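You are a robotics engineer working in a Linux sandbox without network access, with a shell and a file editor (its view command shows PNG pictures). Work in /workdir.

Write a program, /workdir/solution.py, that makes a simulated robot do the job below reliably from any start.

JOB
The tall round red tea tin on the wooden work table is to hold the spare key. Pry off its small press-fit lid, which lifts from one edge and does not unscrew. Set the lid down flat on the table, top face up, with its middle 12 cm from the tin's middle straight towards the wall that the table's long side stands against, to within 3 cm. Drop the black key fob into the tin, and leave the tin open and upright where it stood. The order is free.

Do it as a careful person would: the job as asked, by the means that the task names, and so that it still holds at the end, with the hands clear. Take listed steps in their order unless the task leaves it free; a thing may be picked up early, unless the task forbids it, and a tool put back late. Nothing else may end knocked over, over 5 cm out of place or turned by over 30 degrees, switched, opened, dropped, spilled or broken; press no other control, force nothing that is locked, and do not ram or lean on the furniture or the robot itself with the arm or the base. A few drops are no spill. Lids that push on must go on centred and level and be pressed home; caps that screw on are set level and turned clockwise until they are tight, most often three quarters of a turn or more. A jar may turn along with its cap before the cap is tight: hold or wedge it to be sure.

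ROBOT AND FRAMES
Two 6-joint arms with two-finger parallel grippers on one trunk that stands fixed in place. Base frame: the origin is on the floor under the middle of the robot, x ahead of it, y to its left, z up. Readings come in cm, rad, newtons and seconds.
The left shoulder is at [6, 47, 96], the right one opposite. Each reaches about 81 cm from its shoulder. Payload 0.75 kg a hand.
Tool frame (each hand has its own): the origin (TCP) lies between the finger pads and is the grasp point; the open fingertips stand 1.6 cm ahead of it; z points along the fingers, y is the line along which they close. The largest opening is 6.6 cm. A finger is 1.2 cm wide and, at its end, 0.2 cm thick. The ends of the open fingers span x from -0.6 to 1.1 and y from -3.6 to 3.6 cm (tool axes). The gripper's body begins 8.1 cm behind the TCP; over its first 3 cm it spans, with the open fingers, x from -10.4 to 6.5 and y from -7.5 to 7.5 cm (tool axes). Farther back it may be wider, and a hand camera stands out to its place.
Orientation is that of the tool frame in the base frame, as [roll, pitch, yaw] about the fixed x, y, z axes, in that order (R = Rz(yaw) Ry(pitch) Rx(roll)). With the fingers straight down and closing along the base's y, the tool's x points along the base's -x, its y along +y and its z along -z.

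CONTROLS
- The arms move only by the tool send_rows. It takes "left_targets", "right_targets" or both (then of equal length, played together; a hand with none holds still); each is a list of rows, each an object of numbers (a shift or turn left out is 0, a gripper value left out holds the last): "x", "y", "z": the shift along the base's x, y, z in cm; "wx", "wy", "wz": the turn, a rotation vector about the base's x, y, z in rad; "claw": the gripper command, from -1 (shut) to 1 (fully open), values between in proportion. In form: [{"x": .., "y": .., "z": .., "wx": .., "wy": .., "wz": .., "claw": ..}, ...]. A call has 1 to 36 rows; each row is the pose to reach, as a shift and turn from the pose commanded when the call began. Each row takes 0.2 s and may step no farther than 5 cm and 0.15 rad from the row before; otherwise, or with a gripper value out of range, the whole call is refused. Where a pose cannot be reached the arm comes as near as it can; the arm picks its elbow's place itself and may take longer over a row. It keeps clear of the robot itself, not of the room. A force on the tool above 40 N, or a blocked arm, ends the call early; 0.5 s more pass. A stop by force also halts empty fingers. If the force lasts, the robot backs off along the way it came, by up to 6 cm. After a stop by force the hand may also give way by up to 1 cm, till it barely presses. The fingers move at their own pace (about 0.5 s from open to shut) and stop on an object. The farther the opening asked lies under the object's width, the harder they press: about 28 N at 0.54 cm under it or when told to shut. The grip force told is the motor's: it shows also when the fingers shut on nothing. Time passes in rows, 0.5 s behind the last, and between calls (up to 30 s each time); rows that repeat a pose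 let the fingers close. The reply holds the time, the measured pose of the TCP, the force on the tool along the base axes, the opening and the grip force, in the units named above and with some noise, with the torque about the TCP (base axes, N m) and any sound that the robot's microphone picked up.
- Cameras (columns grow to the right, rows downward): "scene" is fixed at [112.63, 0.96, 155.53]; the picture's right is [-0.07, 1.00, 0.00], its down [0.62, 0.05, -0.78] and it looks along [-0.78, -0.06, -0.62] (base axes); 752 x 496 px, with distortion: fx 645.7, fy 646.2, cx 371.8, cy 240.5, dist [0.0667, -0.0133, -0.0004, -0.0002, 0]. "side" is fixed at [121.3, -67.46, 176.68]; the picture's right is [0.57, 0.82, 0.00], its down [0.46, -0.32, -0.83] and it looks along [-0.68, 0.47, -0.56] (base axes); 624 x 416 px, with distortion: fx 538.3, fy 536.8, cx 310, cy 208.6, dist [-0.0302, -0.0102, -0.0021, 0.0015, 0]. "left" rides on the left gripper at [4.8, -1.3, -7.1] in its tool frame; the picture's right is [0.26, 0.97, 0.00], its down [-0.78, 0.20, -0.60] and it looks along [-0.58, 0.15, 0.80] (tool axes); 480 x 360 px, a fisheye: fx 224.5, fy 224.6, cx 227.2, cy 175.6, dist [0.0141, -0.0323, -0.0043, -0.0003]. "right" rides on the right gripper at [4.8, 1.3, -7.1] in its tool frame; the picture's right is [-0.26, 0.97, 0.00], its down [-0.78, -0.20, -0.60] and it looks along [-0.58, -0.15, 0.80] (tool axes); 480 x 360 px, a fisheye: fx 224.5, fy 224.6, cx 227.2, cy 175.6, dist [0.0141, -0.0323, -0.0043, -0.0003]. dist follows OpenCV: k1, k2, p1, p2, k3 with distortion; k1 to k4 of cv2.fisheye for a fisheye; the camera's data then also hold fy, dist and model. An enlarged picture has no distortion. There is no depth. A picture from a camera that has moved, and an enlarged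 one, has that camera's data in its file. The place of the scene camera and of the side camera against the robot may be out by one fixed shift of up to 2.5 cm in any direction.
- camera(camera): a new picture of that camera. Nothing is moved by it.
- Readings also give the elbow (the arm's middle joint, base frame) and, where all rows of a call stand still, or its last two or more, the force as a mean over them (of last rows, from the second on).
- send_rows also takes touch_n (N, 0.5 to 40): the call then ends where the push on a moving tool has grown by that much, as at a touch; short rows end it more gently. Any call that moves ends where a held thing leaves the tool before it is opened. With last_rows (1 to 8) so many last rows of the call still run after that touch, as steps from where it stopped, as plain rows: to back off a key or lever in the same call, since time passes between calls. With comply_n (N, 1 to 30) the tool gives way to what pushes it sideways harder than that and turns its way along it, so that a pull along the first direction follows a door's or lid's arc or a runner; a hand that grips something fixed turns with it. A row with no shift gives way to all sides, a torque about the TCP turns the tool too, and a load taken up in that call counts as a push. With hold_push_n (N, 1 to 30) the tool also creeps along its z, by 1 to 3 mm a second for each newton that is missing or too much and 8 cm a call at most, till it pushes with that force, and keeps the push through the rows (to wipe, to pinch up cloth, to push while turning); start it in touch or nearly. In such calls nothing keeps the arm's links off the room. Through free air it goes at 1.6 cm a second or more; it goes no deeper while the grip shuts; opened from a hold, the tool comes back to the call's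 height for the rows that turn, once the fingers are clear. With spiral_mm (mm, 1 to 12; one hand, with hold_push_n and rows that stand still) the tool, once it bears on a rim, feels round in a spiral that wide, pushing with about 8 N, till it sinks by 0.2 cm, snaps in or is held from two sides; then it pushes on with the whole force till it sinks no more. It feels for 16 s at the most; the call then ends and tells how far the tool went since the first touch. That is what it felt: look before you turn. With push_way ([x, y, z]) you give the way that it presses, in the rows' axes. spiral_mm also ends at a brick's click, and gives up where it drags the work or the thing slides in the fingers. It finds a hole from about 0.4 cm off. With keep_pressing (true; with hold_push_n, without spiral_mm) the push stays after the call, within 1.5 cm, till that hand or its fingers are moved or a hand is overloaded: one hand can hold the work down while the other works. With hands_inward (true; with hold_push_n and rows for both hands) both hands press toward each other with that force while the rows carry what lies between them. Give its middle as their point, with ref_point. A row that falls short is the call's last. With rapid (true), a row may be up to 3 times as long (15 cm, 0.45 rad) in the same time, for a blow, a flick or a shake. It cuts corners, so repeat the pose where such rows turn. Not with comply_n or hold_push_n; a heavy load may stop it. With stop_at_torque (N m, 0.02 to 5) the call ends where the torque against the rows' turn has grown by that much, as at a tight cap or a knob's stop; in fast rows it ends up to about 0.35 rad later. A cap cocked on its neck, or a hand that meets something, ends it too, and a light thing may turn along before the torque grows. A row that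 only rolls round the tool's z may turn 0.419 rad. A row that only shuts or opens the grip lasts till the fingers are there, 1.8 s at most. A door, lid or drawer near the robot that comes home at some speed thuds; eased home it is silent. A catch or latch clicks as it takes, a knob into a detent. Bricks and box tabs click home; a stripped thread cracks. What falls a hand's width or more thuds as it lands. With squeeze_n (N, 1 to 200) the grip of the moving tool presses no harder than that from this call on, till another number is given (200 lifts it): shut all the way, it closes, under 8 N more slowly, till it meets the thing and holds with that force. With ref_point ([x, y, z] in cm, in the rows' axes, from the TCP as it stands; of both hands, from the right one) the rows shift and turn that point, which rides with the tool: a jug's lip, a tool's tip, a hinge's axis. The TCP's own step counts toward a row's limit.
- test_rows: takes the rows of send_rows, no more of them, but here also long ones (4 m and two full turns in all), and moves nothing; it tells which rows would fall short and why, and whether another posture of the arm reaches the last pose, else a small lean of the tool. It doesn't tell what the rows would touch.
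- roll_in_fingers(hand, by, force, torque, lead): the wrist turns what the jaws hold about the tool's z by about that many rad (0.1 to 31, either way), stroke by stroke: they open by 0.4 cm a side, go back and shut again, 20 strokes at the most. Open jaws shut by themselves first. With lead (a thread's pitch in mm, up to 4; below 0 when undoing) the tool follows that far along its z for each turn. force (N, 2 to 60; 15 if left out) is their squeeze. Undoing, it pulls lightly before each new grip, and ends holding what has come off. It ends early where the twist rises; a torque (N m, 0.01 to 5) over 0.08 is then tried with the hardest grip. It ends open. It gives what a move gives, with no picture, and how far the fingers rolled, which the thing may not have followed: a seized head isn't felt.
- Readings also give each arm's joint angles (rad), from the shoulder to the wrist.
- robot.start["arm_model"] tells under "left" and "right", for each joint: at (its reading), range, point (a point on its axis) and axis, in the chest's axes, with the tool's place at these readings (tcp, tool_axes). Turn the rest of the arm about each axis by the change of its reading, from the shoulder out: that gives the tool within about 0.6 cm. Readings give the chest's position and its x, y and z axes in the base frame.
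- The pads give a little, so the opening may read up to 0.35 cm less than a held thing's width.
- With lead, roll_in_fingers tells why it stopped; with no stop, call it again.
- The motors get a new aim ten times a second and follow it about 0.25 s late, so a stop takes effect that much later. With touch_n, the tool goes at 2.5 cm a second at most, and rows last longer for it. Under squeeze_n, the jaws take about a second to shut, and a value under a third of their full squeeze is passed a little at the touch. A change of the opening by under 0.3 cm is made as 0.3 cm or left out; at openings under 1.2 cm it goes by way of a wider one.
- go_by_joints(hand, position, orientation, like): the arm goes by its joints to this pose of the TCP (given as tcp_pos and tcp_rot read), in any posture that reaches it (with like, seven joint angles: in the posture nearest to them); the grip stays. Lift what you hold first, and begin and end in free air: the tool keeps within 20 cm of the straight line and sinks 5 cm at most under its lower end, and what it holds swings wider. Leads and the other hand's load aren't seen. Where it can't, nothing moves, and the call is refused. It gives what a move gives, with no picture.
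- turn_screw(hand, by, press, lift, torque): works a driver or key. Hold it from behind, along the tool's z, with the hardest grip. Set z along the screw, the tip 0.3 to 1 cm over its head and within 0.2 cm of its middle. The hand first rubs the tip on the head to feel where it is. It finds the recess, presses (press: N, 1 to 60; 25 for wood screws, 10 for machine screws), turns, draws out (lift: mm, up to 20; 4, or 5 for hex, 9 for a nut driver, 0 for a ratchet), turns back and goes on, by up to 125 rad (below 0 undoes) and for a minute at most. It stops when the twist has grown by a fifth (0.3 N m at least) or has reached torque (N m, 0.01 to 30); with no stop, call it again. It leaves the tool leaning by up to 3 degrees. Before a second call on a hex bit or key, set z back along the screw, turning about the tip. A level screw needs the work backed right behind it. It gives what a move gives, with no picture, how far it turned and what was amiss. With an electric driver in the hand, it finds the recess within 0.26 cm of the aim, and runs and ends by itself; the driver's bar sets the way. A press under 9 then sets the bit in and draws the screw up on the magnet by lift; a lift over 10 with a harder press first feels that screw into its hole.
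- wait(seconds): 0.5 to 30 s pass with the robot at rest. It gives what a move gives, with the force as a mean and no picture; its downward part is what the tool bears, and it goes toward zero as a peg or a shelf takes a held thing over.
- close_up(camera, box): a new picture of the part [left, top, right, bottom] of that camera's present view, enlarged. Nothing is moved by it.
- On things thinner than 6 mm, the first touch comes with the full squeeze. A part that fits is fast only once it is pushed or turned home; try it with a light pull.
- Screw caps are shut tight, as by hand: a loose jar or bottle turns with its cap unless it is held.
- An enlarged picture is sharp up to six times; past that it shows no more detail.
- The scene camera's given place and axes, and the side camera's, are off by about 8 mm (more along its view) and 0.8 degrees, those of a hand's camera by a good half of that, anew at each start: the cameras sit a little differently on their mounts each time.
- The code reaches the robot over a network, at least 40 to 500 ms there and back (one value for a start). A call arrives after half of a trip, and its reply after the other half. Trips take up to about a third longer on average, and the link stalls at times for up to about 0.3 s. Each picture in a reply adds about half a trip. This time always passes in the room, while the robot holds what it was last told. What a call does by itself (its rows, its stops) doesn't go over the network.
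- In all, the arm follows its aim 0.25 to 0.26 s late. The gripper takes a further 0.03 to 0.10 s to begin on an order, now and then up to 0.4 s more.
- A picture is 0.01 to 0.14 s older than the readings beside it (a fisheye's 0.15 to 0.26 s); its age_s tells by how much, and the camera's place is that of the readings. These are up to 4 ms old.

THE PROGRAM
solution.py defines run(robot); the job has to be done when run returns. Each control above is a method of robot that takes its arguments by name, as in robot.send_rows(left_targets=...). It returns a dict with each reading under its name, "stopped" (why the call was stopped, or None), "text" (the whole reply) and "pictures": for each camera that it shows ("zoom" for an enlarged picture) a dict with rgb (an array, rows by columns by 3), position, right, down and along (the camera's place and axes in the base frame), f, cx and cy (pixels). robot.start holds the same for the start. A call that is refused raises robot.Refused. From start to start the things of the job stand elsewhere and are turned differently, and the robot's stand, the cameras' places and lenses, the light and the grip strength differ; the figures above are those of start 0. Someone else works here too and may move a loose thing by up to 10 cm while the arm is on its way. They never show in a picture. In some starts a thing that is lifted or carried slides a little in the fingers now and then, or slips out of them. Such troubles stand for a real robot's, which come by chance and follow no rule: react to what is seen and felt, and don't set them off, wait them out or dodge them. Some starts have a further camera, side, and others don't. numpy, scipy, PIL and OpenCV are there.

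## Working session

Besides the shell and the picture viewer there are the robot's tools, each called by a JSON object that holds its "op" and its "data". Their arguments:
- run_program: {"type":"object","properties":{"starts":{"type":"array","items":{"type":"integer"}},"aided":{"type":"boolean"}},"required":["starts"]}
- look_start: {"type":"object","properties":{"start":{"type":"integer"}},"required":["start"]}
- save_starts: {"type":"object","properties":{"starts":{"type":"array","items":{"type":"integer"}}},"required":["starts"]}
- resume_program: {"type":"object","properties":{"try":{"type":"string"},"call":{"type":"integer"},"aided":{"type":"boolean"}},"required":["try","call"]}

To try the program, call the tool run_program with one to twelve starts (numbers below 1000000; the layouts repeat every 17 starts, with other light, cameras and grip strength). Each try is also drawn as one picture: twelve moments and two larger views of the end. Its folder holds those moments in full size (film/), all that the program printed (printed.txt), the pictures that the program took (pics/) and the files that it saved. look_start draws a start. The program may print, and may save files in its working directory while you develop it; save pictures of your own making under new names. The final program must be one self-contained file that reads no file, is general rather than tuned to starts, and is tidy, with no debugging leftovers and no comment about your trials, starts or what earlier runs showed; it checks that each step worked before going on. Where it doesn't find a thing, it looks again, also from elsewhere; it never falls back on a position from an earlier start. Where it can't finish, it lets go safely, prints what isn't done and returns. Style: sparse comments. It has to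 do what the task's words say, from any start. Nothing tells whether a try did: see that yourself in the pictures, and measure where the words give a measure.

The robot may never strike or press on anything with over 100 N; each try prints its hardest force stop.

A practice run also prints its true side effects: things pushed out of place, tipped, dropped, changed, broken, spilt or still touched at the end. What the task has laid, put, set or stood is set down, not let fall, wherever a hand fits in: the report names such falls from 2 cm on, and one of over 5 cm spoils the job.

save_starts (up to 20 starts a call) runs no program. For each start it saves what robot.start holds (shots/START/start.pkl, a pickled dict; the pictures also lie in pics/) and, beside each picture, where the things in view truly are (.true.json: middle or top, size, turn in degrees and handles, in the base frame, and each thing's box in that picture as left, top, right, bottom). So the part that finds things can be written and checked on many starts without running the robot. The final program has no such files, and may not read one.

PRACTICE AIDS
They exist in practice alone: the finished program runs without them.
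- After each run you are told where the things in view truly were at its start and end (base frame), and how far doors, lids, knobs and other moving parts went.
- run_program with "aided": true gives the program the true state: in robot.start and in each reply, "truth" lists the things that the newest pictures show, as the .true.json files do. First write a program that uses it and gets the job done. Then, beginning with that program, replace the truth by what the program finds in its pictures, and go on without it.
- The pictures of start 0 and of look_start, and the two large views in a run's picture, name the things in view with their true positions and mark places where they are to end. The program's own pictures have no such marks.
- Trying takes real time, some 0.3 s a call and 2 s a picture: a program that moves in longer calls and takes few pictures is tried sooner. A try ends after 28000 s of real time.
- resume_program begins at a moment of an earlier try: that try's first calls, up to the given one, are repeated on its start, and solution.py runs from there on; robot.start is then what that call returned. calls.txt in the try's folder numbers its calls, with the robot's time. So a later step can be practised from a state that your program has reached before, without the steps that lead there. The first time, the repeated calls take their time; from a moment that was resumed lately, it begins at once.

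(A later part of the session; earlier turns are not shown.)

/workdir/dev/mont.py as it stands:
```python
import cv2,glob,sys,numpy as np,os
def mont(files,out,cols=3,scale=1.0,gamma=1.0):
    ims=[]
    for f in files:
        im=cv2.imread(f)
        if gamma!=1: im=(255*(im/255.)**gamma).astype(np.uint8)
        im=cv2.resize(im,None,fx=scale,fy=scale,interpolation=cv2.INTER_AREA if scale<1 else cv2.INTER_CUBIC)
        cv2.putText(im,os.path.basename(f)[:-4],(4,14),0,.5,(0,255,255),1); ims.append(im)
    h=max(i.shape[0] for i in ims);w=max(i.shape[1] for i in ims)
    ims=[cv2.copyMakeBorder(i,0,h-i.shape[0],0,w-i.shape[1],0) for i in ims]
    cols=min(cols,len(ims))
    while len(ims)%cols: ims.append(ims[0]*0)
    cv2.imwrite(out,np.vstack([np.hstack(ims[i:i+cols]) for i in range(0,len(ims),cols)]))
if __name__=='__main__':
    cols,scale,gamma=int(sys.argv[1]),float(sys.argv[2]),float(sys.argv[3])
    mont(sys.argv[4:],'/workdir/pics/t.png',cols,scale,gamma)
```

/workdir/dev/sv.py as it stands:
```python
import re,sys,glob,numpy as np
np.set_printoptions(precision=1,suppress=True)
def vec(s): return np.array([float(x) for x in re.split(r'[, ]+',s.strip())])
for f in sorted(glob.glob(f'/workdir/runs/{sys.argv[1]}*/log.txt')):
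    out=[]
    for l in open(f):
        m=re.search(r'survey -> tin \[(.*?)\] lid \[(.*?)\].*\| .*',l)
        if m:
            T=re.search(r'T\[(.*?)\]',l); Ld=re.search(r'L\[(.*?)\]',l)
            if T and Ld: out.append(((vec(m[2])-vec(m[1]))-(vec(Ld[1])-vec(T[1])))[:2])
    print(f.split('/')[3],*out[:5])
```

{"op": "run_program", "data": {"starts": [29,30,31,32,33,36,40,41], "aided": true}}

```text
start 29: the program ran to its end; ended at 127 s after 119 calls; force stops 0; side effects: none; picture: runs/017_start29/film.png
truly, at the start (base frame, cm): round red tea caddy middle [61.5, 17.0, 87.3], turned -180.0 degrees; round red tea caddy lid middle [61.5, 17.0, 95.9], turned -180.0 degrees; work table top [105.0, 40.5, 78.0], turned -180.0 degrees; key fob middle [46.6, -3.1, 78.7], turned -12.0 degrees; round caddy top [61.5, 17.0, 78.4], turned -180.0 degrees
truly, at the end (base frame, cm): round red tea caddy middle [61.6, 17.2, 87.3], turned -179.0 degrees; round red tea caddy lid middle [61.9, 29.6, 79.1], turned 158.0 degrees; work table top [105.0, 40.5, 78.0], turned -180.0 degrees; key fob middle [61.6, 16.8, 81.3], turned -33.0 degrees; round caddy top [61.6, 17.2, 78.4], turned -179.0 degrees
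truly, parts that move: bristles turns from -50 (shut) to 50 (open) degrees: -0.9 at the start, -0.9 to -0.9 on the way, -0.9 at the end; bristles turns from -50 (shut) to 50 (open) degrees: 0 at the start, 0 to 0 on the way, 0 at the end; bristles turns from -50 (shut) to 50 (open) degrees: -0.9 at the start, -0.9 to -0.9 on the way, -0.9 at the end; left work table drawer slides from 0 (shut) to 330 (open) mm: 0 at the start, 0 to 0 on the way, 0 at the end; bristles turns from -50 (shut) to 50 (open) degrees: 0 at the start, 0 to 0 on the way, 0 at the end; bristles turns from -50 (shut) to 50 (open) degrees: -0.9 at the start, -0.9 to -0.9 on the way, -0.9 at the end; bristles turns from -50 (shut) to 50 (open) degrees: 0 at the start, 0 to 0 on the way, 0 at the end; bristles turns from -50 (shut) to 50 (open) degrees: -0.9 at the start, -0.9 to -0.9 on the way, -0.9 at the end
Done.

start 30: the program ran to its end; ended at 128 s after 105 calls; force stops 0; side effects: none; picture: runs/017_start30/film.png
truly, at the start (base frame, cm): round red tea caddy middle [38.0, 12.3, 87.3], turned -180.0 degrees; round red tea caddy lid middle [38.0, 12.3, 95.9], turned -180.0 degrees; work table top [100.0, 35.5, 78.0], turned -180.0 degrees; key fob middle [34.6, 1.1, 78.7], turned -152.0 degrees; round caddy top [38.0, 12.3, 78.4], turned -180.0 degrees
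truly, at the end (base frame, cm): round red tea caddy middle [37.8, 12.5, 87.3], turned -179.0 degrees; round red tea caddy lid middle [37.2, 24.5, 79.1], turned 168.0 degrees; work table top [100.0, 35.5, 78.0], turned -180.0 degrees; key fob middle [38.0, 13.0, 83.1], turned 1.0 degrees; round caddy top [37.8, 12.5, 78.4], turned -179.0 degrees
truly, parts that move: bristles turns from -50 (shut) to 50 (open) degrees: -0.9 at the start, -0.9 to -0.9 on the way, -0.9 at the end; bristles turns from -50 (shut) to 50 (open) degrees: 0 at the start, 0 to 0 on the way, 0 at the end; bristles turns from -50 (shut) to 50 (open) degrees: -0.9 at the start, -0.9 to -0.9 on the way, -0.9 at the end; bristles turns from -50 (shut) to 50 (open) degrees: 0 at the start, 0 to 0 on the way, 0 at the end; left work table drawer slides from 0 (shut) to 330 (open) mm: 0 at the start, 0 to 0 on the way, 0 at the end; bristles turns from -50 (shut) to 50 (open) degrees: -0.9 at the start, -0.9 to -0.9 on the way, -0.9 at the end; bristles turns from -50 (shut) to 50 (open) degrees: 0 at the start, 0 to 0 on the way, 0 at the end; bristles turns from -50 (shut) to 50 (open) degrees: -0.9 at the start, -0.9 to -0.9 on the way, -0.9 at the end
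Done.

start 31: the program ran to its end; ended at 149 s after 108 calls; force stops 0; side effects: none; picture: runs/017_start31/film.png
truly, at the start (base frame, cm): round red tea caddy middle [42.2, 25.6, 87.3], turned -180.0 degrees; round red tea caddy lid middle [42.2, 25.6, 95.9], turned -180.0 degrees; work table top [100.0, 40.5, 78.0], turned -180.0 degrees; key fob middle [34.3, 12.0, 78.7], turned 155.0 degrees; round caddy top [42.2, 25.6, 78.4], turned -180.0 degrees
truly, at the end (base frame, cm): round red tea caddy middle [42.1, 25.5, 87.3], turned 177.0 degrees; round red tea caddy lid middle [41.3, 37.2, 79.1], turned 171.0 degrees; work table top [100.0, 40.5, 78.0], turned -180.0 degrees; key fob middle [43.1, 26.9, 82.7], turned -109.0 degrees; round caddy top [42.1, 25.5, 78.4], turned 177.0 degrees
truly, parts that move: bristles turns from -50 (shut) to 50 (open) degrees: -0.9 at the start, -0.9 to -0.9 on the way, -0.9 at the end; bristles turns from -50 (shut) to 50 (open) degrees: 0 at the start, 0 to 0 on the way, 0 at the end; bristles turns from -50 (shut) to 50 (open) degrees: -0.9 at the start, -0.9 to -0.9 on the way, -0.9 at the end; bristles turns from -50 (shut) to 50 (open) degrees: 0 at the start, 0 to 0 on the way, 0 at the end; bristles turns from -50 (shut) to 50 (open) degrees: -0.9 at the start, -0.9 to -0.9 on the way, -0.9 at the end; bristles turns from -50 (shut) to 50 (open) degrees: 0 at the start, 0 to 0 on the way, 0 at the end; left work table drawer slides from 0 (shut) to 330 (open) mm: 0 at the start, 0 to 0 on the way, 0 at the end; bristles turns from -50 (shut) to 50 (open) degrees: -0.9 at the start, -0.9 to -0.9 on the way, -0.9 at the end
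Done.

start 32: the program ran to its end; ended at 130 s after 105 calls; force stops 0; side effects: none; picture: runs/017_start32/film.png
truly, at the start (base frame, cm): round red tea caddy middle [52.8, 23.1, 87.3], turned -180.0 degrees; round red tea caddy lid middle [52.8, 23.1, 95.9], turned -180.0 degrees; work table top [100.0, 35.5, 78.0], turned -180.0 degrees; key fob middle [29.3, 6.7, 78.7], turned -79.0 degrees; round caddy top [52.8, 23.1, 78.4], turned -180.0 degrees
truly, at the end (base frame, cm): round red tea caddy middle [52.8, 23.0, 87.3], turned 180.0 degrees; round red tea caddy lid middle [52.7, 35.4, 79.1], turned 145.0 degrees; work table top [100.0, 35.5, 78.0], turned -180.0 degrees; key fob middle [52.6, 21.1, 83.1], turned -29.0 degrees; round caddy top [52.8, 23.0, 78.4], turned 180.0 degrees
truly, parts that move: bristles turns from -50 (shut) to 50 (open) degrees: -0.9 at the start, -0.9 to -0.9 on the way, -0.9 at the end; bristles turns from -50 (shut) to 50 (open) degrees: 0 at the start, 0 to 0 on the way, 0 at the end; bristles turns from -50 (shut) to 50 (open) degrees: -0.9 at the start, -0.9 to -0.9 on the way, -0.9 at the end; bristles turns from -50 (shut) to 50 (open) degrees: 0 at the start, 0 to 0 on the way, 0 at the end; bristles turns from -50 (shut) to 50 (open) degrees: -0.9 at the start, -0.9 to -0.9 on the way, -0.9 at the end; bristles turns from -50 (shut) to 50 (open) degrees: 0 at the start, 0 to 0 on the way, 0 at the end; bristles turns from -50 (shut) to 50 (open) degrees: -0.9 at the start, -0.9 to -0.9 on the way, -0.9 at the end; bristles turns from -50 (shut) to 50 (open) degrees: 0 at the start, 0 to 0 on the way, 0 at the end
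Done.

start 33: the program ran to its end; ended at 290 s after 173 calls; force stops 0; side effects: none; picture: runs/017_start33/film.png
truly, at the start (base frame, cm): round red tea caddy middle [41.9, 0.5, 87.3], turned 135.0 degrees; round red tea caddy lid middle [41.9, 0.5, 95.9], turned 135.0 degrees; work table top [110.0, -31.5, 78.0], turned 135.0 degrees; key fob middle [33.9, -13.7, 78.7], turned 59.0 degrees
truly, at the end (base frame, cm): round red tea caddy middle [42.2, 0.4, 87.3], turned 138.0 degrees; round red tea caddy lid middle [49.9, 9.7, 79.1], turned 126.0 degrees; work table top [110.0, -31.5, 78.0], turned 135.0 degrees; round caddy top [42.2, 0.4, 78.4], turned 138.0 degrees
truly, parts that move: bristles turns from -50 (shut) to 50 (open) degrees: -0.9 at the start, -0.9 to -0.9 on the way, -0.9 at the end; bristles turns from -50 (shut) to 50 (open) degrees: 0 at the start, 0 to 0 on the way, 0 at the end; bristles turns from -50 (shut) to 50 (open) degrees: -0.9 at the start, -0.9 to -0.9 on the way, -0.9 at the end; bristles turns from -50 (shut) to 50 (open) degrees: 0 at the start, 0 to 0 on the way, 0 at the end; left work table drawer slides from 0 (shut) to 330 (open) mm: 0 at the start, 0 to 0 on the way, 0 at the end
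Trying again: the right arm stopped: stopped in row 4 (right hand): the held thing left the tool; the commanded pose is now the measured one
Trying again: the right arm stopped: stopped in row 4 (right hand): the held thing left the tool; the commanded pose is now the measured one
Done.

start 36: the program ran to its end; ended at 273 s after 247 calls; force stops 0; side effects: none; picture: runs/017_start36/film.png
truly, at the start (base frame, cm): round red tea caddy middle [42.1, 12.1, 87.3], turned -180.0 degrees; round red tea caddy lid middle [42.1, 12.1, 95.9], turned -180.0 degrees; work table top [100.0, 35.5, 78.0], turned -180.0 degrees; key fob middle [34.8, -3.0, 78.7], turned 172.0 degrees; round caddy top [42.1, 12.1, 78.4], turned -180.0 degrees
truly, at the end (base frame, cm): round red tea caddy middle [42.0, 12.2, 87.3], turned -178.0 degrees; round red tea caddy lid middle [41.6, 24.3, 79.1], turned 167.0 degrees; work table top [100.0, 35.5, 78.0], turned -180.0 degrees; key fob middle [43.0, 12.0, 83.1], turned -17.0 degrees; round caddy top [42.0, 12.2, 78.4], turned -178.0 degrees
truly, parts that move: bristles turns from -50 (shut) to 50 (open) degrees: -0.9 at the start, -0.9 to -0.9 on the way, -0.9 at the end; bristles turns from -50 (shut) to 50 (open) degrees: 0 at the start, 0 to 0 on the way, 0 at the end; bristles turns from -50 (shut) to 50 (open) degrees: -0.9 at the start, -0.9 to -0.9 on the way, -0.9 at the end; bristles turns from -50 (shut) to 50 (open) degrees: 0 at the start, 0 to 0 on the way, 0 at the end; left work table drawer slides from 0 (shut) to 330 (open) mm: 0 at the start, 0 to 0 on the way, 0 at the end; bristles turns from -50 (shut) to 50 (open) degrees: -0.9 at the start, -0.9 to -0.9 on the way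, -0.9 at the end; bristles turns from -50 (shut) to 50 (open) degrees: 0 at the start, 0 to 0 on the way, 0 at the end; bristles turns from -50 (shut) to 50 (open) degrees: -0.9 at the start, -0.9 to -0.9 on the way, -0.9 at the end
Trying again: the fob does not go into the tin's mouth
Done.

start 40: the program ran to its end; ended at 121 s after 112 calls; force stops 0; side effects: none; picture: runs/017_start40/film.png
truly, at the start (base frame, cm): round red tea caddy middle [32.6, 23.3, 87.3], turned -180.0 degrees; round red tea caddy lid middle [32.6, 23.3, 95.9], turned -180.0 degrees; work table top [100.0, 35.5, 78.0], turned -180.0 degrees; key fob middle [28.4, 13.3, 78.7], turned 144.0 degrees; bristles middle [60.6, 42.4, 81.0], turned to -0.9 degrees (shut -50.0, open 50.0)
truly, at the end (base frame, cm): round red tea caddy middle [32.6, 23.2, 87.3], turned -179.0 degrees; round red tea caddy lid middle [31.8, 34.8, 79.1], turned -163.0 degrees; work table top [100.0, 35.5, 78.0], turned -180.0 degrees; key fob middle [33.1, 23.7, 81.5], turned -29.0 degrees
truly, parts that move: bristles turns from -50 (shut) to 50 (open) degrees: -0.9 at the start, -0.9 to -0.9 on the way, -0.9 at the end; bristles turns from -50 (shut) to 50 (open) degrees: -0.9 at the start, -0.9 to -0.9 on the way, -0.9 at the end; bristles turns from -50 (shut) to 50 (open) degrees: 0 at the start, 0 to 0 on the way, 0 at the end; bristles turns from -50 (shut) to 50 (open) degrees: -0.9 at the start, -0.9 to -0.9 on the way, -0.9 at the end; bristles turns from -50 (shut) to 50 (open) degrees: 0 at the start, 0 to 0 on the way, 0 at the end; bristles turns from -50 (shut) to 50 (open) degrees: -0.9 at the start, -0.9 to -0.9 on the way, -0.9 at the end; bristles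 turns from -50 (shut) to 50 (open) degrees: 0 at the start, 0 to 0 on the way, 0 at the end; bristles turns from -50 (shut) to 50 (open) degrees: -0.9 at the start, -0.9 to -0.9 on the way, -0.9 at the end
Done.

start 41: the program ran to its end; ended at 147 s after 130 calls; force stops 0; side effects: none; picture: runs/017_start41/film.png
truly, at the start (base frame, cm): round red tea caddy middle [33.9, 31.2, 87.3], turned -180.0 degrees; round red tea caddy lid middle [33.9, 31.2, 95.9], turned -180.0 degrees; work table top [100.0, 35.5, 78.0], turned -180.0 degrees; key fob middle [28.6, 11.8, 78.7], turned -126.0 degrees
truly, at the end (base frame, cm): round red tea caddy middle [34.1, 31.0, 87.3], turned -177.0 degrees; round red tea caddy lid middle [33.7, 43.1, 79.1], turned -146.0 degrees; work table top [100.0, 35.5, 78.0], turned -180.0 degrees; key fob middle [33.7, 30.5, 83.1], turned -68.0 degrees
truly, parts that move: bristles turns from -50 (shut) to 50 (open) degrees: -0.9 at the start, -0.9 to -0.9 on the way, -0.9 at the end; bristles turns from -50 (shut) to 50 (open) degrees: 0 at the start, 0 to 0 on the way, 0 at the end; bristles turns from -50 (shut) to 50 (open) degrees: -0.9 at the start, -0.9 to -0.9 on the way, -0.9 at the end; bristles turns from -50 (shut) to 50 (open) degrees: 0 at the start, 0 to 0 on the way, 0 at the end; bristles turns from -50 (shut) to 50 (open) degrees: -0.9 at the start, -0.9 to -0.9 on the way, -0.9 at the end; bristles turns from -50 (shut) to 50 (open) degrees: 0 at the start, 0 to 0 on the way, 0 at the end; bristles turns from -50 (shut) to 50 (open) degrees: -0.9 at the start, -0.9 to -0.9 on the way, -0.9 at the end; bristles turns from -50 (shut) to 50 (open) degrees: 0 at the start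, 0 to 0 on the way, 0 at the end
Trying again: the left arm stopped: stopped in row 4 (left hand): the held thing left the tool; the commanded pose is now the measured one
Done.
```

```bash
cd /workdir; python3 dev/sv.py 017; for s in 33 41; do echo == $s; grep -B7 -A4 "rows.*held thing" runs/017_start$s/log.txt | grep -v TROUBLE | sed 's/stopped in row.*measured one/SLIP/' | cut -c1-215; grep "survey ->" runs/017_start$s/log.txt | sed 's/goal.*fob/fob/; s/wall.*|//' | cut -c1-200; done; grep -h "fit wood" runs/017*/log.txt | awk '{print $5,$7,$8,$9,$10}' | sort | awk 'NR<8 || NR%8==0'
```

```text
017_start29 [-0.1  0.2] [-0.   0.2]
017_start30 [-0.1  0.4] [-0.1  0.4]
017_start31 [-0.4  0.3] [-0.4  0.2]
017_start32 [-0.5  0.4] [-0.5  0.4]
017_start33 [1.5 0.2] [1.5 0.3] [1.4 0.3] [1.5 0.3]
017_start36 [-0.1  0.2] [-0.1  0.2] [-0.1  0.2]
017_start40 [-0.2  0.2] [-0.2  0.2]
017_start41 [-0.5  0.4] [-0.5  0.4] [-0.5  0.4]
== 33
  74  120.2   rows r 1 [-0.26 -0.29 -1.4 ]  -> [ 32.84 -15.04  80.3 ] [ 3.1   0.13 -2.08] F [-1. -0.  5.] o 6.59  T[42.2, 0.4, 87.3] y138 t0 L[49.9, 9.7, 79.1] y126 t0 F[33.9, -13.7, 78.7] y59 t0
  75  121.5   rows r 1 [-0.   -0.   -0.35]  -> [ 32.87 -15.    79.99] [ 3.1   0.13 -2.08] F [1. 2. 6.] o 6.59  T[42.2, 0.4, 87.3] y138 t0 L[49.9, 9.7, 79.1] y126 t0 F[33.9, -13.7, 78.7] y59 t0
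  76  122.7   rows r 1 [-0.   -0.   -0.35]  -> [ 32.87 -15.01  79.95] [ 3.1   0.13 -2.08] F [-2. -2. 12.] o 6.59  T[42.2, 0.4, 87.3] y138 t0 L[49.9, 9.7, 79.1] y126 t0 F[33.9, -13.7, 78.7] y59 t0
  77  124.0   rows r 1 [-0.01 -0.01 -0.35]  -> [ 32.92 -14.99  79.94] [ 3.1   0.13 -2.09] F [-2. -3. 22.] o 6.58  T[42.2, 0.4, 87.3] y138 t0 L[49.9, 9.7, 79.1] y126 t0 F[33.9, -13.7, 78.7] y59 t0
  78  125.2   rows r 1 [0.3  0.36 1.72]  -> [ 32.91 -15.01  79.95] [ 3.1   0.13 -2.09] F [ 1. -0.  1.] o 6.56  T[42.2, 0.4, 87.3] y138 t0 L[49.9, 9.7, 79.1] y126 t0 F[33.9, -13.7, 78.7] y59 t0
  79  126.5   rows r 1 [-0.  -0.   0.2]  -> [ 32.9  -15.04  79.97] [ 3.11  0.13 -2.08] F [ 2.  1. -6.] o 6.59  
  80  128.3   rows r 3 [0 0 0] -1 -> [ 32.82 -15.02  80.  ] [ 3.1   0.13 -2.08] F [3. 4. 0.] o 3.31  
  81  130.7   rows r 4 [0.21 0.16 4.21]  -> [ 32.96 -14.99  83.77] [ 3.11  0.13 -2.07] F [-2. -2. -1.] o 0.0 SLIP T[42.2, 0.4, 87.3] y138 t0 L[49.9, 9.7, 79.1] y126 t0 F[33.7, -14.0, 78.7] y59 t0
  82  132.8   rows r 3 [0 0 0] 1 -> [ 32.97 -14.99  83.77] [ 3.11  0.13 -2.07] F [ 1.  1. -1.] o 6.56  
  83  138.0   rows r 21 [ -3.24 -32.09  32.63]  -> [ 30.32 -46.7  116.18] [-3.14 -0.   -3.13] F [ 1.  1. -8.] o 6.56  
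  83  138.0 survey
--
 102  167.4   rows r 1 [-0.34 -0.39 -0.65]  -> [ 32.48 -15.31  80.42] [ 3.1   0.13 -2.08] F [1. 2. 5.] o 6.56  T[42.2, 0.4, 87.3] y138 t0 L[49.9, 9.7, 79.1] y126 t0 F[33.7, -14.0, 78.7] y59 t0
 103  168.7   rows r 1 [-0.   -0.   -0.35]  -> [ 32.45 -15.38  79.96] [ 3.1   0.12 -2.07] F [-0.  0.  6.] o 6.56  T[42.2, 0.4, 87.3] y138 t0 L[49.9, 9.7, 79.1] y126 t0 F[33.7, -14.0, 78.7] y59 t0
 104  169.9   rows r 1 [-0.   -0.   -0.35]  -> [ 32.47 -15.39  79.94] [ 3.1   0.12 -2.07] F [-2. -1. 12.] o 6.54  T[42.2, 0.4, 87.3] y138 t0 L[49.9, 9.7, 79.1] y126 t0 F[33.7, -14.0, 78.7] y59 t0
 105  171.1   rows r 1 [-0.01 -0.01 -0.35]  -> [ 32.49 -15.39  79.94] [ 3.1   0.13 -2.08] F [-4. -3. 21.] o 6.51  T[42.2, 0.4, 87.3] y138 t0 L[49.9, 9.7, 79.1] y126 t0 F[33.7, -14.0, 78.7] y59 t0
 106  172.3   rows r 1 [0.35 0.41 1.77]  -> [ 32.48 -15.4   79.97] [ 3.1   0.13 -2.08] F [ 6.  9. -2.] o 6.53  T[42.2, 0.4, 87.3] y138 t0 L[49.9, 9.7, 79.1] y126 t0 F[33.7, -14.0, 78.7] y59 t0
 107  173.6   rows r 1 [-0.  -0.   0.2]  -> [ 32.49 -15.4   79.98] [ 3.1   0.13 -2.08] F [ 6.  7. -7.] o 6.56  
 108  175.5   rows r 3 [0 0 0] -1 -> [ 32.49 -15.41  79.99] [ 3.1   0.13 -2.07] F [5. 6. 0.] o 3.31  
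 109  178.0   rows r 4 [0.14 0.14 4.17]  -> [ 32.53 -15.4   83.66] [ 3.1   0.12 -2.07] F [-4. -4. -2.] o 0.0 SLIP T[42.2, 0.4, 87.3] y138 t0 L[49.9, 9.7, 79.1] y126 t0 F[33.1, -14.2, 78.7] y68 t0
 110  180.0   rows r 3 [0 0 0] 1 -> [ 32.53 -15.4   83.66] [ 3.1   0.12 -2.07] F [0. 2. 0.] o 6.56  
 111  185.4   rows r 21 [ -2.8  -31.68  32.73]  -> [ 30.41 -46.74 116.15] [-3.14 -0.   -3.13] F [ 2.  1. -5.] o 6.56  
 111  185.4 survey
  16   11.2 survey -> tin [44.75  1.03 96.6 ] lid False fob [ 36.2  -14.32  78.3 ]  T[41.9, 0.5, 87.3] y135 t0 L[41.9, 0.5, 95.9] y135 t0 F[33.9, -13.7, 78.7] y59 t0
  63  101.7 survey -> tin [42.21  0.1  96.6 ] lid [51.37  9.64 79.3 ] fob [ 33.39 -15.2   78.3 ]  T[42.2, 0.4, 87.3] y138 t0 L[49.9, 9.7, 79.1] y126 t0 F[33.9, -13.7, 78.7] y59 t0
  95  153.8 survey -> tin [42.19  0.1  96.6 ] lid [51.34  9.67 79.29] fob [ 33.19 -15.43  78.31]  T[42.2, 0.4, 87.3] y138 t0 L[49.9, 9.7, 79.1] y126 t0 F[33.7, -14.0, 78.7] y59 t0
 123  200.8 survey -> tin [42.2  0.1 96.6] lid [51.31  9.69 79.33] fob [ 32.72 -15.79  78.24]  T[42.2, 0.4, 87.3] y138 t0 L[49.9, 9.7, 79.1] y126 t0 F[33.1, -14.2, 78.7] y68 t0
 173  289.6 survey -> tin [42.18  0.08 96.6 ] lid [51.35  9.66 79.33] fob None  T[42.2, 0.4, 87.3] y138 t0 L[49.9, 9.7, 79.1] y126 t0 F[42.3, 0.7, 81.2] y60 t138
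== 41
  65   71.5   rows l 1 [-0.    0.01 -0.35]  -> [28.94 12.17 80.33] [-3.13  0.4  -2.15] F [ 1. -4.  4.] o 6.59  T[34.2, 31.1, 87.3] y-177 t0 L[33.7, 43.1, 79.1] y-146 t0 F[28.6, 11.8, 78.7] y-126 t0
  66   72.3   rows l 1 [-0.    0.01 -0.35]  -> [28.95 12.18 79.97] [-3.13  0.4  -2.15] F [ 2. -5.  7.] o 6.59  T[34.2, 31.1, 87.3] y-177 t0 L[33.7, 43.1, 79.1] y-146 t0 F[28.6, 11.8, 78.7] y-126 t0
  67   73.1   rows l 1 [-0.    0.01 -0.35]  -> [28.96 12.17 79.97] [-3.13  0.4  -2.15] F [ 2. -9. 13.] o 6.59  T[34.2, 31.1, 87.3] y-177 t0 L[33.7, 43.1, 79.1] y-146 t0 F[28.6, 11.8, 78.7] y-126 t0
  68   73.9   rows l 1 [-0.    0.01 -0.35]  -> [28.96 12.16 79.97] [-3.12  0.4  -2.16] F [  1. -10.  20.] o 6.59  T[34.2, 31.1, 87.3] y-177 t0 L[33.7, 43.1, 79.1] y-146 t0 F[28.6, 11.8, 78.7] y-126 t0
  69   74.7   rows l 1 [ 0.32 -0.66  2.25]  -> [28.93 12.16 80.  ] [-3.12  0.4  -2.15] F [  6. -13.  -2.] o 6.59  T[34.2, 31.1, 87.3] y-177 t0 L[33.7, 43.1, 79.1] y-146 t0 F[28.6, 11.8, 78.7] y-126 t0
  70   75.5   rows l 1 [-0.   0.   0.2]  -> [28.94 12.18 80.  ] [-3.12  0.4  -2.15] F [  3. -10.  -6.] o 6.59  
  71   76.9   rows l 3 [0 0 0] -1 -> [28.94 12.21 80.07] [-3.12  0.4  -2.15] F [-0. -0. -1.] o 3.28  
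  72   78.8   rows l 4 [ 0.06 -0.37  4.24]  -> [29.11 11.81 84.01] [-3.11  0.39 -2.15] F [ 1. -2.  1.] o 0.0 SLIP T[34.2, 31.1, 87.3] y-177 t0 L[33.7, 43.1, 79.1] y-146 t0 F[28.8, 11.4, 78.7] y-125 t0
  73   80.4   rows l 3 [0 0 0] 1 -> [29.16 11.79 84.01] [-3.11  0.39 -2.15] F [ 1. -1. -0.] o 6.59  
  74   87.6   rows l 33 [ 0.48 35.23 32.17]  -> [ 30.11  46.64 116.57] [-3.13 -0.02 -3.14] F [12. -1. 11.] o 6.59  
  74   87.6 survey
  14    2.2 survey -> tin [34.41 29.54 96.6 ] lid False fob [29.55 11.3  78.43]  T[33.9, 31.2, 87.3] y-180 t0 L[33.9, 31.2, 95.9] y-180 t0 F[28.6, 11.8, 78.7] y-126 t0
  54   53.7 survey -> tin [34.08 31.07 96.6 ] lid [33.1  43.51 78.7 ] fob [28.88 12.99 78.39]  T[34.2, 31.1, 87.3] y-177 t0 L[33.7, 43.1, 79.1] y-146 t0 F[28.6, 11.8, 78.7] y-126 t0
  80   87.6 survey -> tin [34.09 31.06 96.6 ] lid [33.1  43.5  78.68] fob [29.05 12.66 78.39]  T[34.2, 31.1, 87.3] y-177 t0 L[33.7, 43.1, 79.1] y-146 t0 F[28.8, 11.4, 78.7] y-125 t0
 130  142.3 survey -> tin [33.97 31.01 96.6 ] lid [33.07 43.52 78.69] fob None  T[34.1, 31.0, 87.3] y-177 t0 L[33.7, 43.1, 79.1] y-146 t0 F[33.7, 30.5, 83.1] y-68 t90
False [-0.08 -0.05 0.03] 
False [-0.2 -0.19 0.31] 
False [-0.2 -0.19 0.31] 
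False [-0.2 -0.19 0.31] 
False [-0.21 -0.19 0.31] 
True [-0.03 0.26 0.28] 
True [-0.04 0.26 0.28] 
True [0.07 0.14 0.15] 
True [0.19 0.24 0.26] 
True [0.25 0.27 0.28] 
True [0.26 0.28 0.3 ]
True [0.29 0.3 0.32] 
True [0.3 0.33 0.35] 
True [0.34 0.35 0.37] 
```

```bash
cd /workdir; sed -n '/plan_fob ->/,/TROUBLE/p' runs/017_start36/log.txt | sed '/TROUBLE/q' | grep -v "  pic" | sed 's/ L\[[-0-9., ]*\] y[-0-9]* t[0-9]*//' | cut -c1-160 | sed -n '17,70p'
```

```text
  68   76.3   rows l 1 [ 0.    0.01 -0.35]  -> [35.47 -2.53 80.15] [-3.11  0.36  3.02] F [ 2. -2.  6.] o 6.61  T[42.0, 12.2, 87.3] y-178 t0 F[34.8, -3.0, 78.7] 
  69   77.1   rows l 1 [ 0.    0.01 -0.35]  -> [35.49 -2.52 79.83] [-3.11  0.36  3.02] F [-0.  0.  8.] o 6.61  T[42.0, 12.2, 87.3] y-178 t0 F[34.8, -3.0, 78.7] 
  70   78.0   rows l 1 [ 0.    0.01 -0.35]  -> [35.49 -2.53 79.83] [-3.11  0.36  3.02] F [-1. -1. 12.] o 6.61  T[42.0, 12.2, 87.3] y-178 t0 F[34.8, -3.0, 78.7] 
  71   78.8   rows l 1 [-0.01  0.01 -0.35]  -> [35.49 -2.53 79.81] [-3.11  0.37  3.01] F [ 1. -4. 16.] o 6.61  T[42.0, 12.2, 87.3] y-178 t0 F[34.8, -3.0, 78.7] 
  72   79.6   rows l 1 [ 0.31 -0.57  2.8 ]  -> [35.47 -2.52 79.83] [-3.11  0.37  3.01] F [ 2. -6. -3.] o 6.61  T[42.0, 12.2, 87.3] y-178 t0 F[34.8, -3.0, 78.7] 
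  73   80.4   rows l 1 [ 0.   -0.    0.22]  -> [35.45 -2.53 79.84] [-3.11  0.36  3.02] F [ 1. -3. -7.] o 6.61  
  74   81.8   rows l 3 [0 0 0] -1 -> [35.43 -2.57 79.85] [-3.11  0.36  3.02] F [ 0.  2. -0.] o 3.3  
  75   83.2   rows l 4 [ 0.11 -0.37  4.49]  -> [35.57 -2.78 83.58] [-3.1   0.37  3.02] F [-1.  1. -8.] o 3.3  T[42.0, 12.2, 87.3] y-178 t0 F[35.0, -3.4, 82.5] y
  76   83.2   fit fob [36.58 -3.07 82.34] moved [ 0.1  -0.12  0.02] up [0.04 0.03 1.  ] s 0.86 m 0.98 d 0.03
  77   91.5   rows l 36 [ 6.65 15.83 31.  ]  -> [ 42.58  12.05 117.7 ] [ 3.1  -1.14 -1.27] F [ 3. -2.  7.] o 3.3  T[42.0, 12.2, 87.3] y-178 t0 F[42.5, 10.3, 117
  78   93.1   rows l 5 [ -1.17   1.62 -11.59]  -> [ 41.35  13.69 106.33] [-3.13 -1.17 -1.32] F [ 2. -1.  6.] o 3.3  T[42.0, 12.2, 87.3] y-178 t0 F[40.9, 11.9, 1
  79   93.1   fit fob [ 41.88  12.69 105.21] moved [ 0.11  0.14 -0.04] up [-0.25  0.97 -0.01] s 0.83 m 0.92 d 0.03
  79   93.1   fit tin [43.15 12.98 97.24] moved [1.18 0.59 0.64] up [-0.03  0.02  1.  ] s 0.53 m 1.00 d 0.28
  80   94.8   rows l 3 [1.57 0.21 0.6 ]  -> [ 42.69  13.97 106.24] [-3.13 -1.17 -1.32] F [-14.   5.  -4.] o 3.3  T[42.0, 12.2, 87.3] y-178 t0 F[42.2, 12.1, 105.
  81   94.8   fit fob [ 43.22  12.96 105.18] moved [-0.   -0.02  0.06] up [-0.25  0.97 -0.01] s 0.82 m 0.92 d 0.04
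  81   94.8   fit tin [43.23 12.84 97.51] moved [ 0.08 -0.13  0.28] up [-0.04  0.04  1.  ] s 0.62 m 0.98 d 0.21
  82   96.6   rows l 4 [-0.06  0.2  -2.17]  -> [ 42.78  14.14 104.64] [-3.14 -1.16 -1.31] F [ 2. -1.  6.] o 3.3  T[42.0, 12.2, 87.3] y-178 t0 F[42.3, 12.3, 104.
  83   96.6   fit fob [ 43.31  13.12 103.57] moved [ 0.01 -0.01 -0.  ] up [-0.25  0.97 -0.  ] s 0.82 m 0.91 d 0.04
  83   96.6   fit tin [43.13 12.89 97.59] moved [-0.1   0.05  0.07] up [-0.05  0.04  1.  ] s 0.62 m 0.99 d 0.21
  84   98.5   rows l 4 [-0.28 -0.3  -1.51]  -> [ 42.68  13.95 103.12] [-3.14 -1.16 -1.31] F [ 2. -0.  6.] o 3.3  T[42.0, 12.2, 87.3] y-178 t0 F[42.1, 12.1, 102.
  85   98.5   fit fob [ 43.21  12.94 102.04] moved [ 0.    0.01 -0.02] up [-0.26  0.97  0.01] s 0.81 m 0.84 d 0.04
  85   98.5   fit tin [43.23 12.98 97.59] moved [ 0.1   0.09 -0.  ] up [-0.05  0.04  1.  ] s 0.59 m 0.99 d 0.23
  86   99.8   rows l 1 [-0.03  0.02 -0.35]  -> [ 42.57  14.   102.8 ] [-3.14 -1.16 -1.31] F [3. 1. 5.] o 3.3  T[42.0, 12.2, 87.3] y-178 t0 F[42.0, 12.1, 102.4] 
  87  100.6   rows l 1 [-0.03  0.02 -0.35]  -> [ 42.64  13.95 102.44] [-3.14 -1.16 -1.31] F [2. 1. 5.] o 3.3  T[42.0, 12.2, 87.3] y-178 t0 F[42.0, 12.1, 102.0] 
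  88  101.4   rows l 1 [-0.03  0.02 -0.35]  -> [ 42.58  13.94 102.08] [-3.14 -1.16 -1.31] F [2. 0. 5.] o 3.3  T[42.0, 12.2, 87.3] y-178 t0 F[42.0, 12.1, 101.7] 
  89  102.2   rows l 1 [-0.03  0.02 -0.35]  -> [ 42.55  13.97 101.76] [-3.14 -1.16 -1.31] F [ 3. -0.  6.] o 3.3  T[42.0, 12.2, 87.3] y-178 t0 F[41.9, 12.1, 101.
  90  103.0   rows l 1 [-0.03  0.02 -0.35]  -> [ 42.52  13.96 101.62] [ 3.14 -1.17 -1.31] F [ 3. -0.  7.] o 3.3  T[42.0, 12.2, 87.3] y-178 t0 F[41.9, 12.1, 101.
  91  103.9   rows l 1 [-0.03  0.02 -0.35]  -> [ 42.54  13.94 101.6 ] [ 3.13 -1.18 -1.3 ] F [ 3. -1.  9.] o 3.3  T[42.0, 12.2, 87.3] y-178 t0 F[41.9, 12.1, 101.
  92  104.7   rows l 1 [ 0.17 -0.08  2.4 ]  -> [ 42.54  13.98 101.62] [ 3.14 -1.17 -1.3 ] F [ 1.  2. -8.] o 3.3  T[42.0, 12.2, 87.3] y-178 t0 F[41.9, 12.1, 101.
  93  105.9   rows l 3 [-0.02 -0.16  3.05]  -> [ 42.75  13.84 104.34] [-3.14 -1.17 -1.32] F [-0. -1. -9.] o 3.3  T[42.0, 12.2, 87.3] y-178 t0 F[42.2, 12.0, 103.
  94  105.9   fit fob [ 43.28  12.82 103.31] moved [-0.01 -0.    0.05] up [-0.25  0.97 -0.01] s 0.81 m 0.90 d 0.04
  94  105.9   fit tin [43.22 12.91 97.75] moved [-0.01 -0.07  0.17] up [-0.05  0.04  1.  ] s 0.61 m 1.00 d 0.22
  95  107.7   rows l 3 [ 0.1   0.4  -3.46]  -> [ 42.52  14.02 102.97] [-3.14 -1.17 -1.31] F [ 2. -1.  6.] o 3.3  T[42.0, 12.2, 87.3] y-178 t0 F[42.0, 12.1, 102.
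  96  107.7   fit fob [ 43.07  13.   101.9 ] moved [ 0.02 -0.01 -0.03] up [-0.26  0.97  0.01] s 0.81 m 0.85 d 0.04
  96  107.7   fit tin [43.22 13.   97.64] moved [-0.01  0.09 -0.12] up [-0.05  0.05  1.  ] s 0.56 m 0.99 d 0.24
  97  109.1   rows l 1 [-0.03  0.02 -0.35]  -> [ 42.58  14.04 102.68] [-3.13 -1.17 -1.32] F [ 2. -1.  6.] o 3.3  T[42.0, 12.2, 87.3] y-178 t0 F[42.0, 12.2, 102.
  98  109.9   rows l 1 [-0.03  0.02 -0.35]  -> [ 42.56  14.14 102.31] [-3.14 -1.17 -1.31] F [ 1. -0.  5.] o 3.3  T[42.0, 12.2, 87.3] y-178 t0 F[42.0, 12.2, 101.
  99  110.7   rows l 1 [-0.03  0.02 -0.35]  -> [ 42.52  14.16 101.99] [-3.13 -1.17 -1.32] F [2. 0. 6.] o 3.3  T[42.0, 12.2, 87.3] y-178 t0 F[41.9, 12.3, 101.6] 
 100  111.5   rows l 1 [-0.03  0.02 -0.35]  -> [ 42.46  14.15 101.66] [-3.14 -1.17 -1.31] F [2. 0. 6.] o 3.3  T[42.0, 12.2, 87.3] y-178 t0 F[41.9, 12.3, 101.3] 
 101  112.3   rows l 1 [-0.03  0.02 -0.35]  -> [ 42.52  14.14 101.58] [-3.14 -1.17 -1.31] F [2. 0. 8.] o 3.3  T[42.0, 12.2, 87.3] y-178 t0 F[41.9, 12.3, 101.2] 
 102  113.2   rows l 1 [-0.03  0.02 -0.35]  -> [ 42.55  14.14 101.57] [-3.14 -1.18 -1.3 ] F [ 2. -0. 11.] o 3.3  T[42.0, 12.2, 87.3] y-178 t0 F[41.9, 12.3, 101.
 103  114.0   rows l 1 [ 0.09 -0.04  2.4 ]  -> [ 42.49  14.24 101.61] [-3.13 -1.18 -1.31] F [ 3. -0. -7.] o 3.3  T[42.0, 12.2, 87.3] y-178 t0 F[41.9, 12.3, 101.
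 104  115.3   rows l 3 [-0.1  -0.29  3.04]  -> [ 42.72  14.12 104.29] [-3.12 -1.17 -1.33] F [-1.  0. -9.] o 3.3  T[42.0, 12.2, 87.3] y-178 t0 F[42.2, 12.3, 103.
 105  115.3   fit fob [ 43.22  13.08 103.33] moved [-0.06 -0.02  0.1 ] up [-0.25  0.97 -0.01] s 0.82 m 0.90 d 0.04
 105  115.3   fit tin [43.11 12.86 97.8 ] moved [-0.1  -0.14  0.16] up [-0.05  0.04  1.  ] s 0.62 m 0.99 d 0.21
 106  117.2   rows l 3 [-0.05 -0.1  -3.38]  -> [ 42.54  13.9  102.98] [-3.14 -1.16 -1.31] F [ 2. -0.  4.] o 3.3  T[42.0, 12.2, 87.3] y-178 t0 F[42.0, 12.0, 102.
 107  117.2   fit fob [ 43.07  12.87 101.88] moved [ 0.04  0.01 -0.13] up [-0.26  0.97  0.01] s 0.82 m 0.84 d 0.04
 107  117.2   fit tin [43.22 12.96 97.55] moved [ 0.11  0.1  -0.25] up [-0.05  0.04  1.  ] s 0.58 m 1.00 d 0.23
 108  118.6   rows l 1 [-0.03  0.02 -0.35]  -> [ 42.54  13.89 102.68] [ 3.14 -1.16 -1.31] F [3. 1. 6.] o 3.3  T[42.0, 12.2, 87.3] y-178 t0 F[42.0, 12.0, 102.3] 
 109  119.5   rows l 1 [-0.03  0.02 -0.35]  -> [ 42.42  13.91 102.32] [-3.14 -1.16 -1.31] F [ 2. -0.  6.] o 3.3  T[42.0, 12.2, 87.3] y-178 t0 F[41.8, 12.0, 102.
 110  120.3   rows l 1 [-0.03  0.02 -0.35]  -> [ 42.4   13.94 101.99] [-3.14 -1.16 -1.31] F [ 2. -1.  5.] o 3.3  T[42.0, 12.2, 87.3] y-178 t0 F[41.8, 12.0, 101.
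 111  121.1   rows l 1 [-0.03  0.02 -0.35]  -> [ 42.36  13.91 101.66] [-3.14 -1.16 -1.31] F [3. 0. 6.] o 3.3  T[42.0, 12.2, 87.3] y-178 t0 F[41.8, 12.0, 101.3] 
 112  121.9   rows l 1 [-0.03  0.02 -0.35]  -> [ 42.39  13.89 101.64] [ 3.14 -1.17 -1.3 ] F [2. 0. 9.] o 3.3  T[42.0, 12.2, 87.3] y-178 t0 F[41.8, 12.0, 101.3] 
 113  122.7   rows l 1 [-0.03  0.02 -0.35]  -> [ 42.38  13.9  101.63] [ 3.14 -1.18 -1.3 ] F [2. 0. 9.] o 3.3  T[42.0, 12.2, 87.3] y-178 t0 F[41.8, 12.0, 101.3] 
```

```bash
cd /workdir; grep -e "fit tin" -e "plan_fob ->" runs/017_start36/log.txt | tail -14 | cut -c1-130; python3 dev/mont.py 4 0.8 1 runs/017_start36/fit0{79,85}_tin* $(ls runs/017_start36/fit2[12]*_tin* | head -2); grep "fit tin" runs/017_start{29,30,31,32,33,40,41}/log.txt | awk '$NF>0.1 && $(NF-4)<0.8' | cut -c1-160 | head -30
```

```text
 176  193.8   fit tin [41.96 12.35 96.6 ] moved [-0.81 -0.33  0.  ] up [-0.  0.  1.] s 1.00 m 0.94 d 0.13
 177  193.8   fit tin [41.95 12.36 96.6 ] moved [-0.01  0.01 -0.  ] up [-0.  0.  1.] s 1.00 m 0.94 d 0.13
 180  193.8 plan_fob -> ('left', array([3.14, 0.4 , 0.  ]), ()) 0.4s
 204  231.4   fit tin [43.13 12.97 97.4 ] moved [1.17 0.62 0.8 ] up [-0.04  0.03  1.  ] s 0.51 m 1.00 d 0.29
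 206  233.2   fit tin [43.28 12.86 97.49] moved [ 0.15 -0.1   0.08] up [-0.04  0.03  1.  ] s 0.60 m 1.00 d 0.23
 208  235.2   fit tin [43.18 12.87 97.61] moved [-0.09  0.01  0.12] up [-0.05  0.04  1.  ] s 0.60 m 1.00 d 0.22
 210  237.2   fit tin [43.21 12.92 97.57] moved [ 0.03  0.05 -0.04] up [-0.04  0.04  1.  ] s 0.59 m 1.00 d 0.23
 219  244.8   fit tin [43.16 12.89 97.68] moved [-0.06 -0.03  0.11] up [-0.04  0.04  1.  ] s 0.61 m 1.00 d 0.22
 221  246.6   fit tin [43.19 12.95 97.63] moved [ 0.04  0.06 -0.05] up [-0.04  0.04  1.  ] s 0.57 m 0.99 d 0.25
 223  248.4   fit tin [43.21 12.85 97.5 ] moved [ 0.02 -0.11 -0.13] up [-0.04  0.04  1.  ] s 0.62 m 1.00 d 0.22
 225  250.3   fit tin [43.22 12.98 97.58] moved [0.01 0.13 0.08] up [-0.05  0.04  1.  ] s 0.56 m 1.00 d 0.23
 240  268.7   fit tin [41.95 12.35 96.6 ] moved [-0.82 -0.32  0.  ] up [-0.  0.  1.] s 1.00 m 0.94 d 0.13
 241  268.7   fit tin [41.95 12.35 96.6 ] moved [-0.  0.  0.] up [-0.  0.  1.] s 1.00 m 0.94 d 0.13
 245  268.7   fit tin [41.39 13.93 96.6 ] moved [-0.56  1.58  0.  ] up [0. 0. 1.] s 1.00 m 0.92 d 0.21
runs/017_start33/log.txt:  10   11.2   fit tin [43.25  0.56 95.46] moved [-1.49 -0.48 -1.14] up [-0. -0.  1.] s 0.07 m 1.00 d 2.48
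runs/017_start33/log.txt:  57   86.1   fit tin [42.21  0.1  96.6 ] moved [0. 0. 0.] up [0. 0. 1.] s 0.00 m 0.00 d inf
runs/017_start33/log.txt:  89  138.0   fit tin [42.19  0.1  96.6 ] moved [0. 0. 0.] up [0. 0. 1.] s 0.00 m 0.00 d inf
runs/017_start33/log.txt: 117  185.4   fit tin [42.2  0.1 96.6] moved [0. 0. 0.] up [0. 0. 1.] s 0.00 m 0.00 d inf
runs/017_start33/log.txt: 141  237.3   fit tin [43.34  0.06 97.21] moved [ 1.14 -0.04  0.61] up [-0.08 -0.03  1.  ] s 0.64 m 0.94 d 0.23
runs/017_start33/log.txt: 143  240.4   fit tin [43.35  0.15 96.94] moved [ 0.01  0.09 -0.27] up [-0.07 -0.03  1.  ] s 0.75 m 0.94 d 0.11
runs/017_start33/log.txt: 147  246.6   fit tin [43.22  0.05 97.07] moved [-0.05 -0.07  0.12] up [-0.07 -0.01  1.  ] s 0.67 m 0.95 d 0.11
runs/017_start33/log.txt: 149  249.2   fit tin [43.18  0.05 97.06] moved [-0.04 -0.   -0.01] up [-0.07 -0.01  1.  ] s 0.61 m 0.97 d 0.14
runs/017_start33/log.txt: 167  272.9   fit tin [42.18  0.08 96.6 ] moved [0. 0. 0.] up [0. 0. 1.] s 0.00 m 0.00 d inf
```

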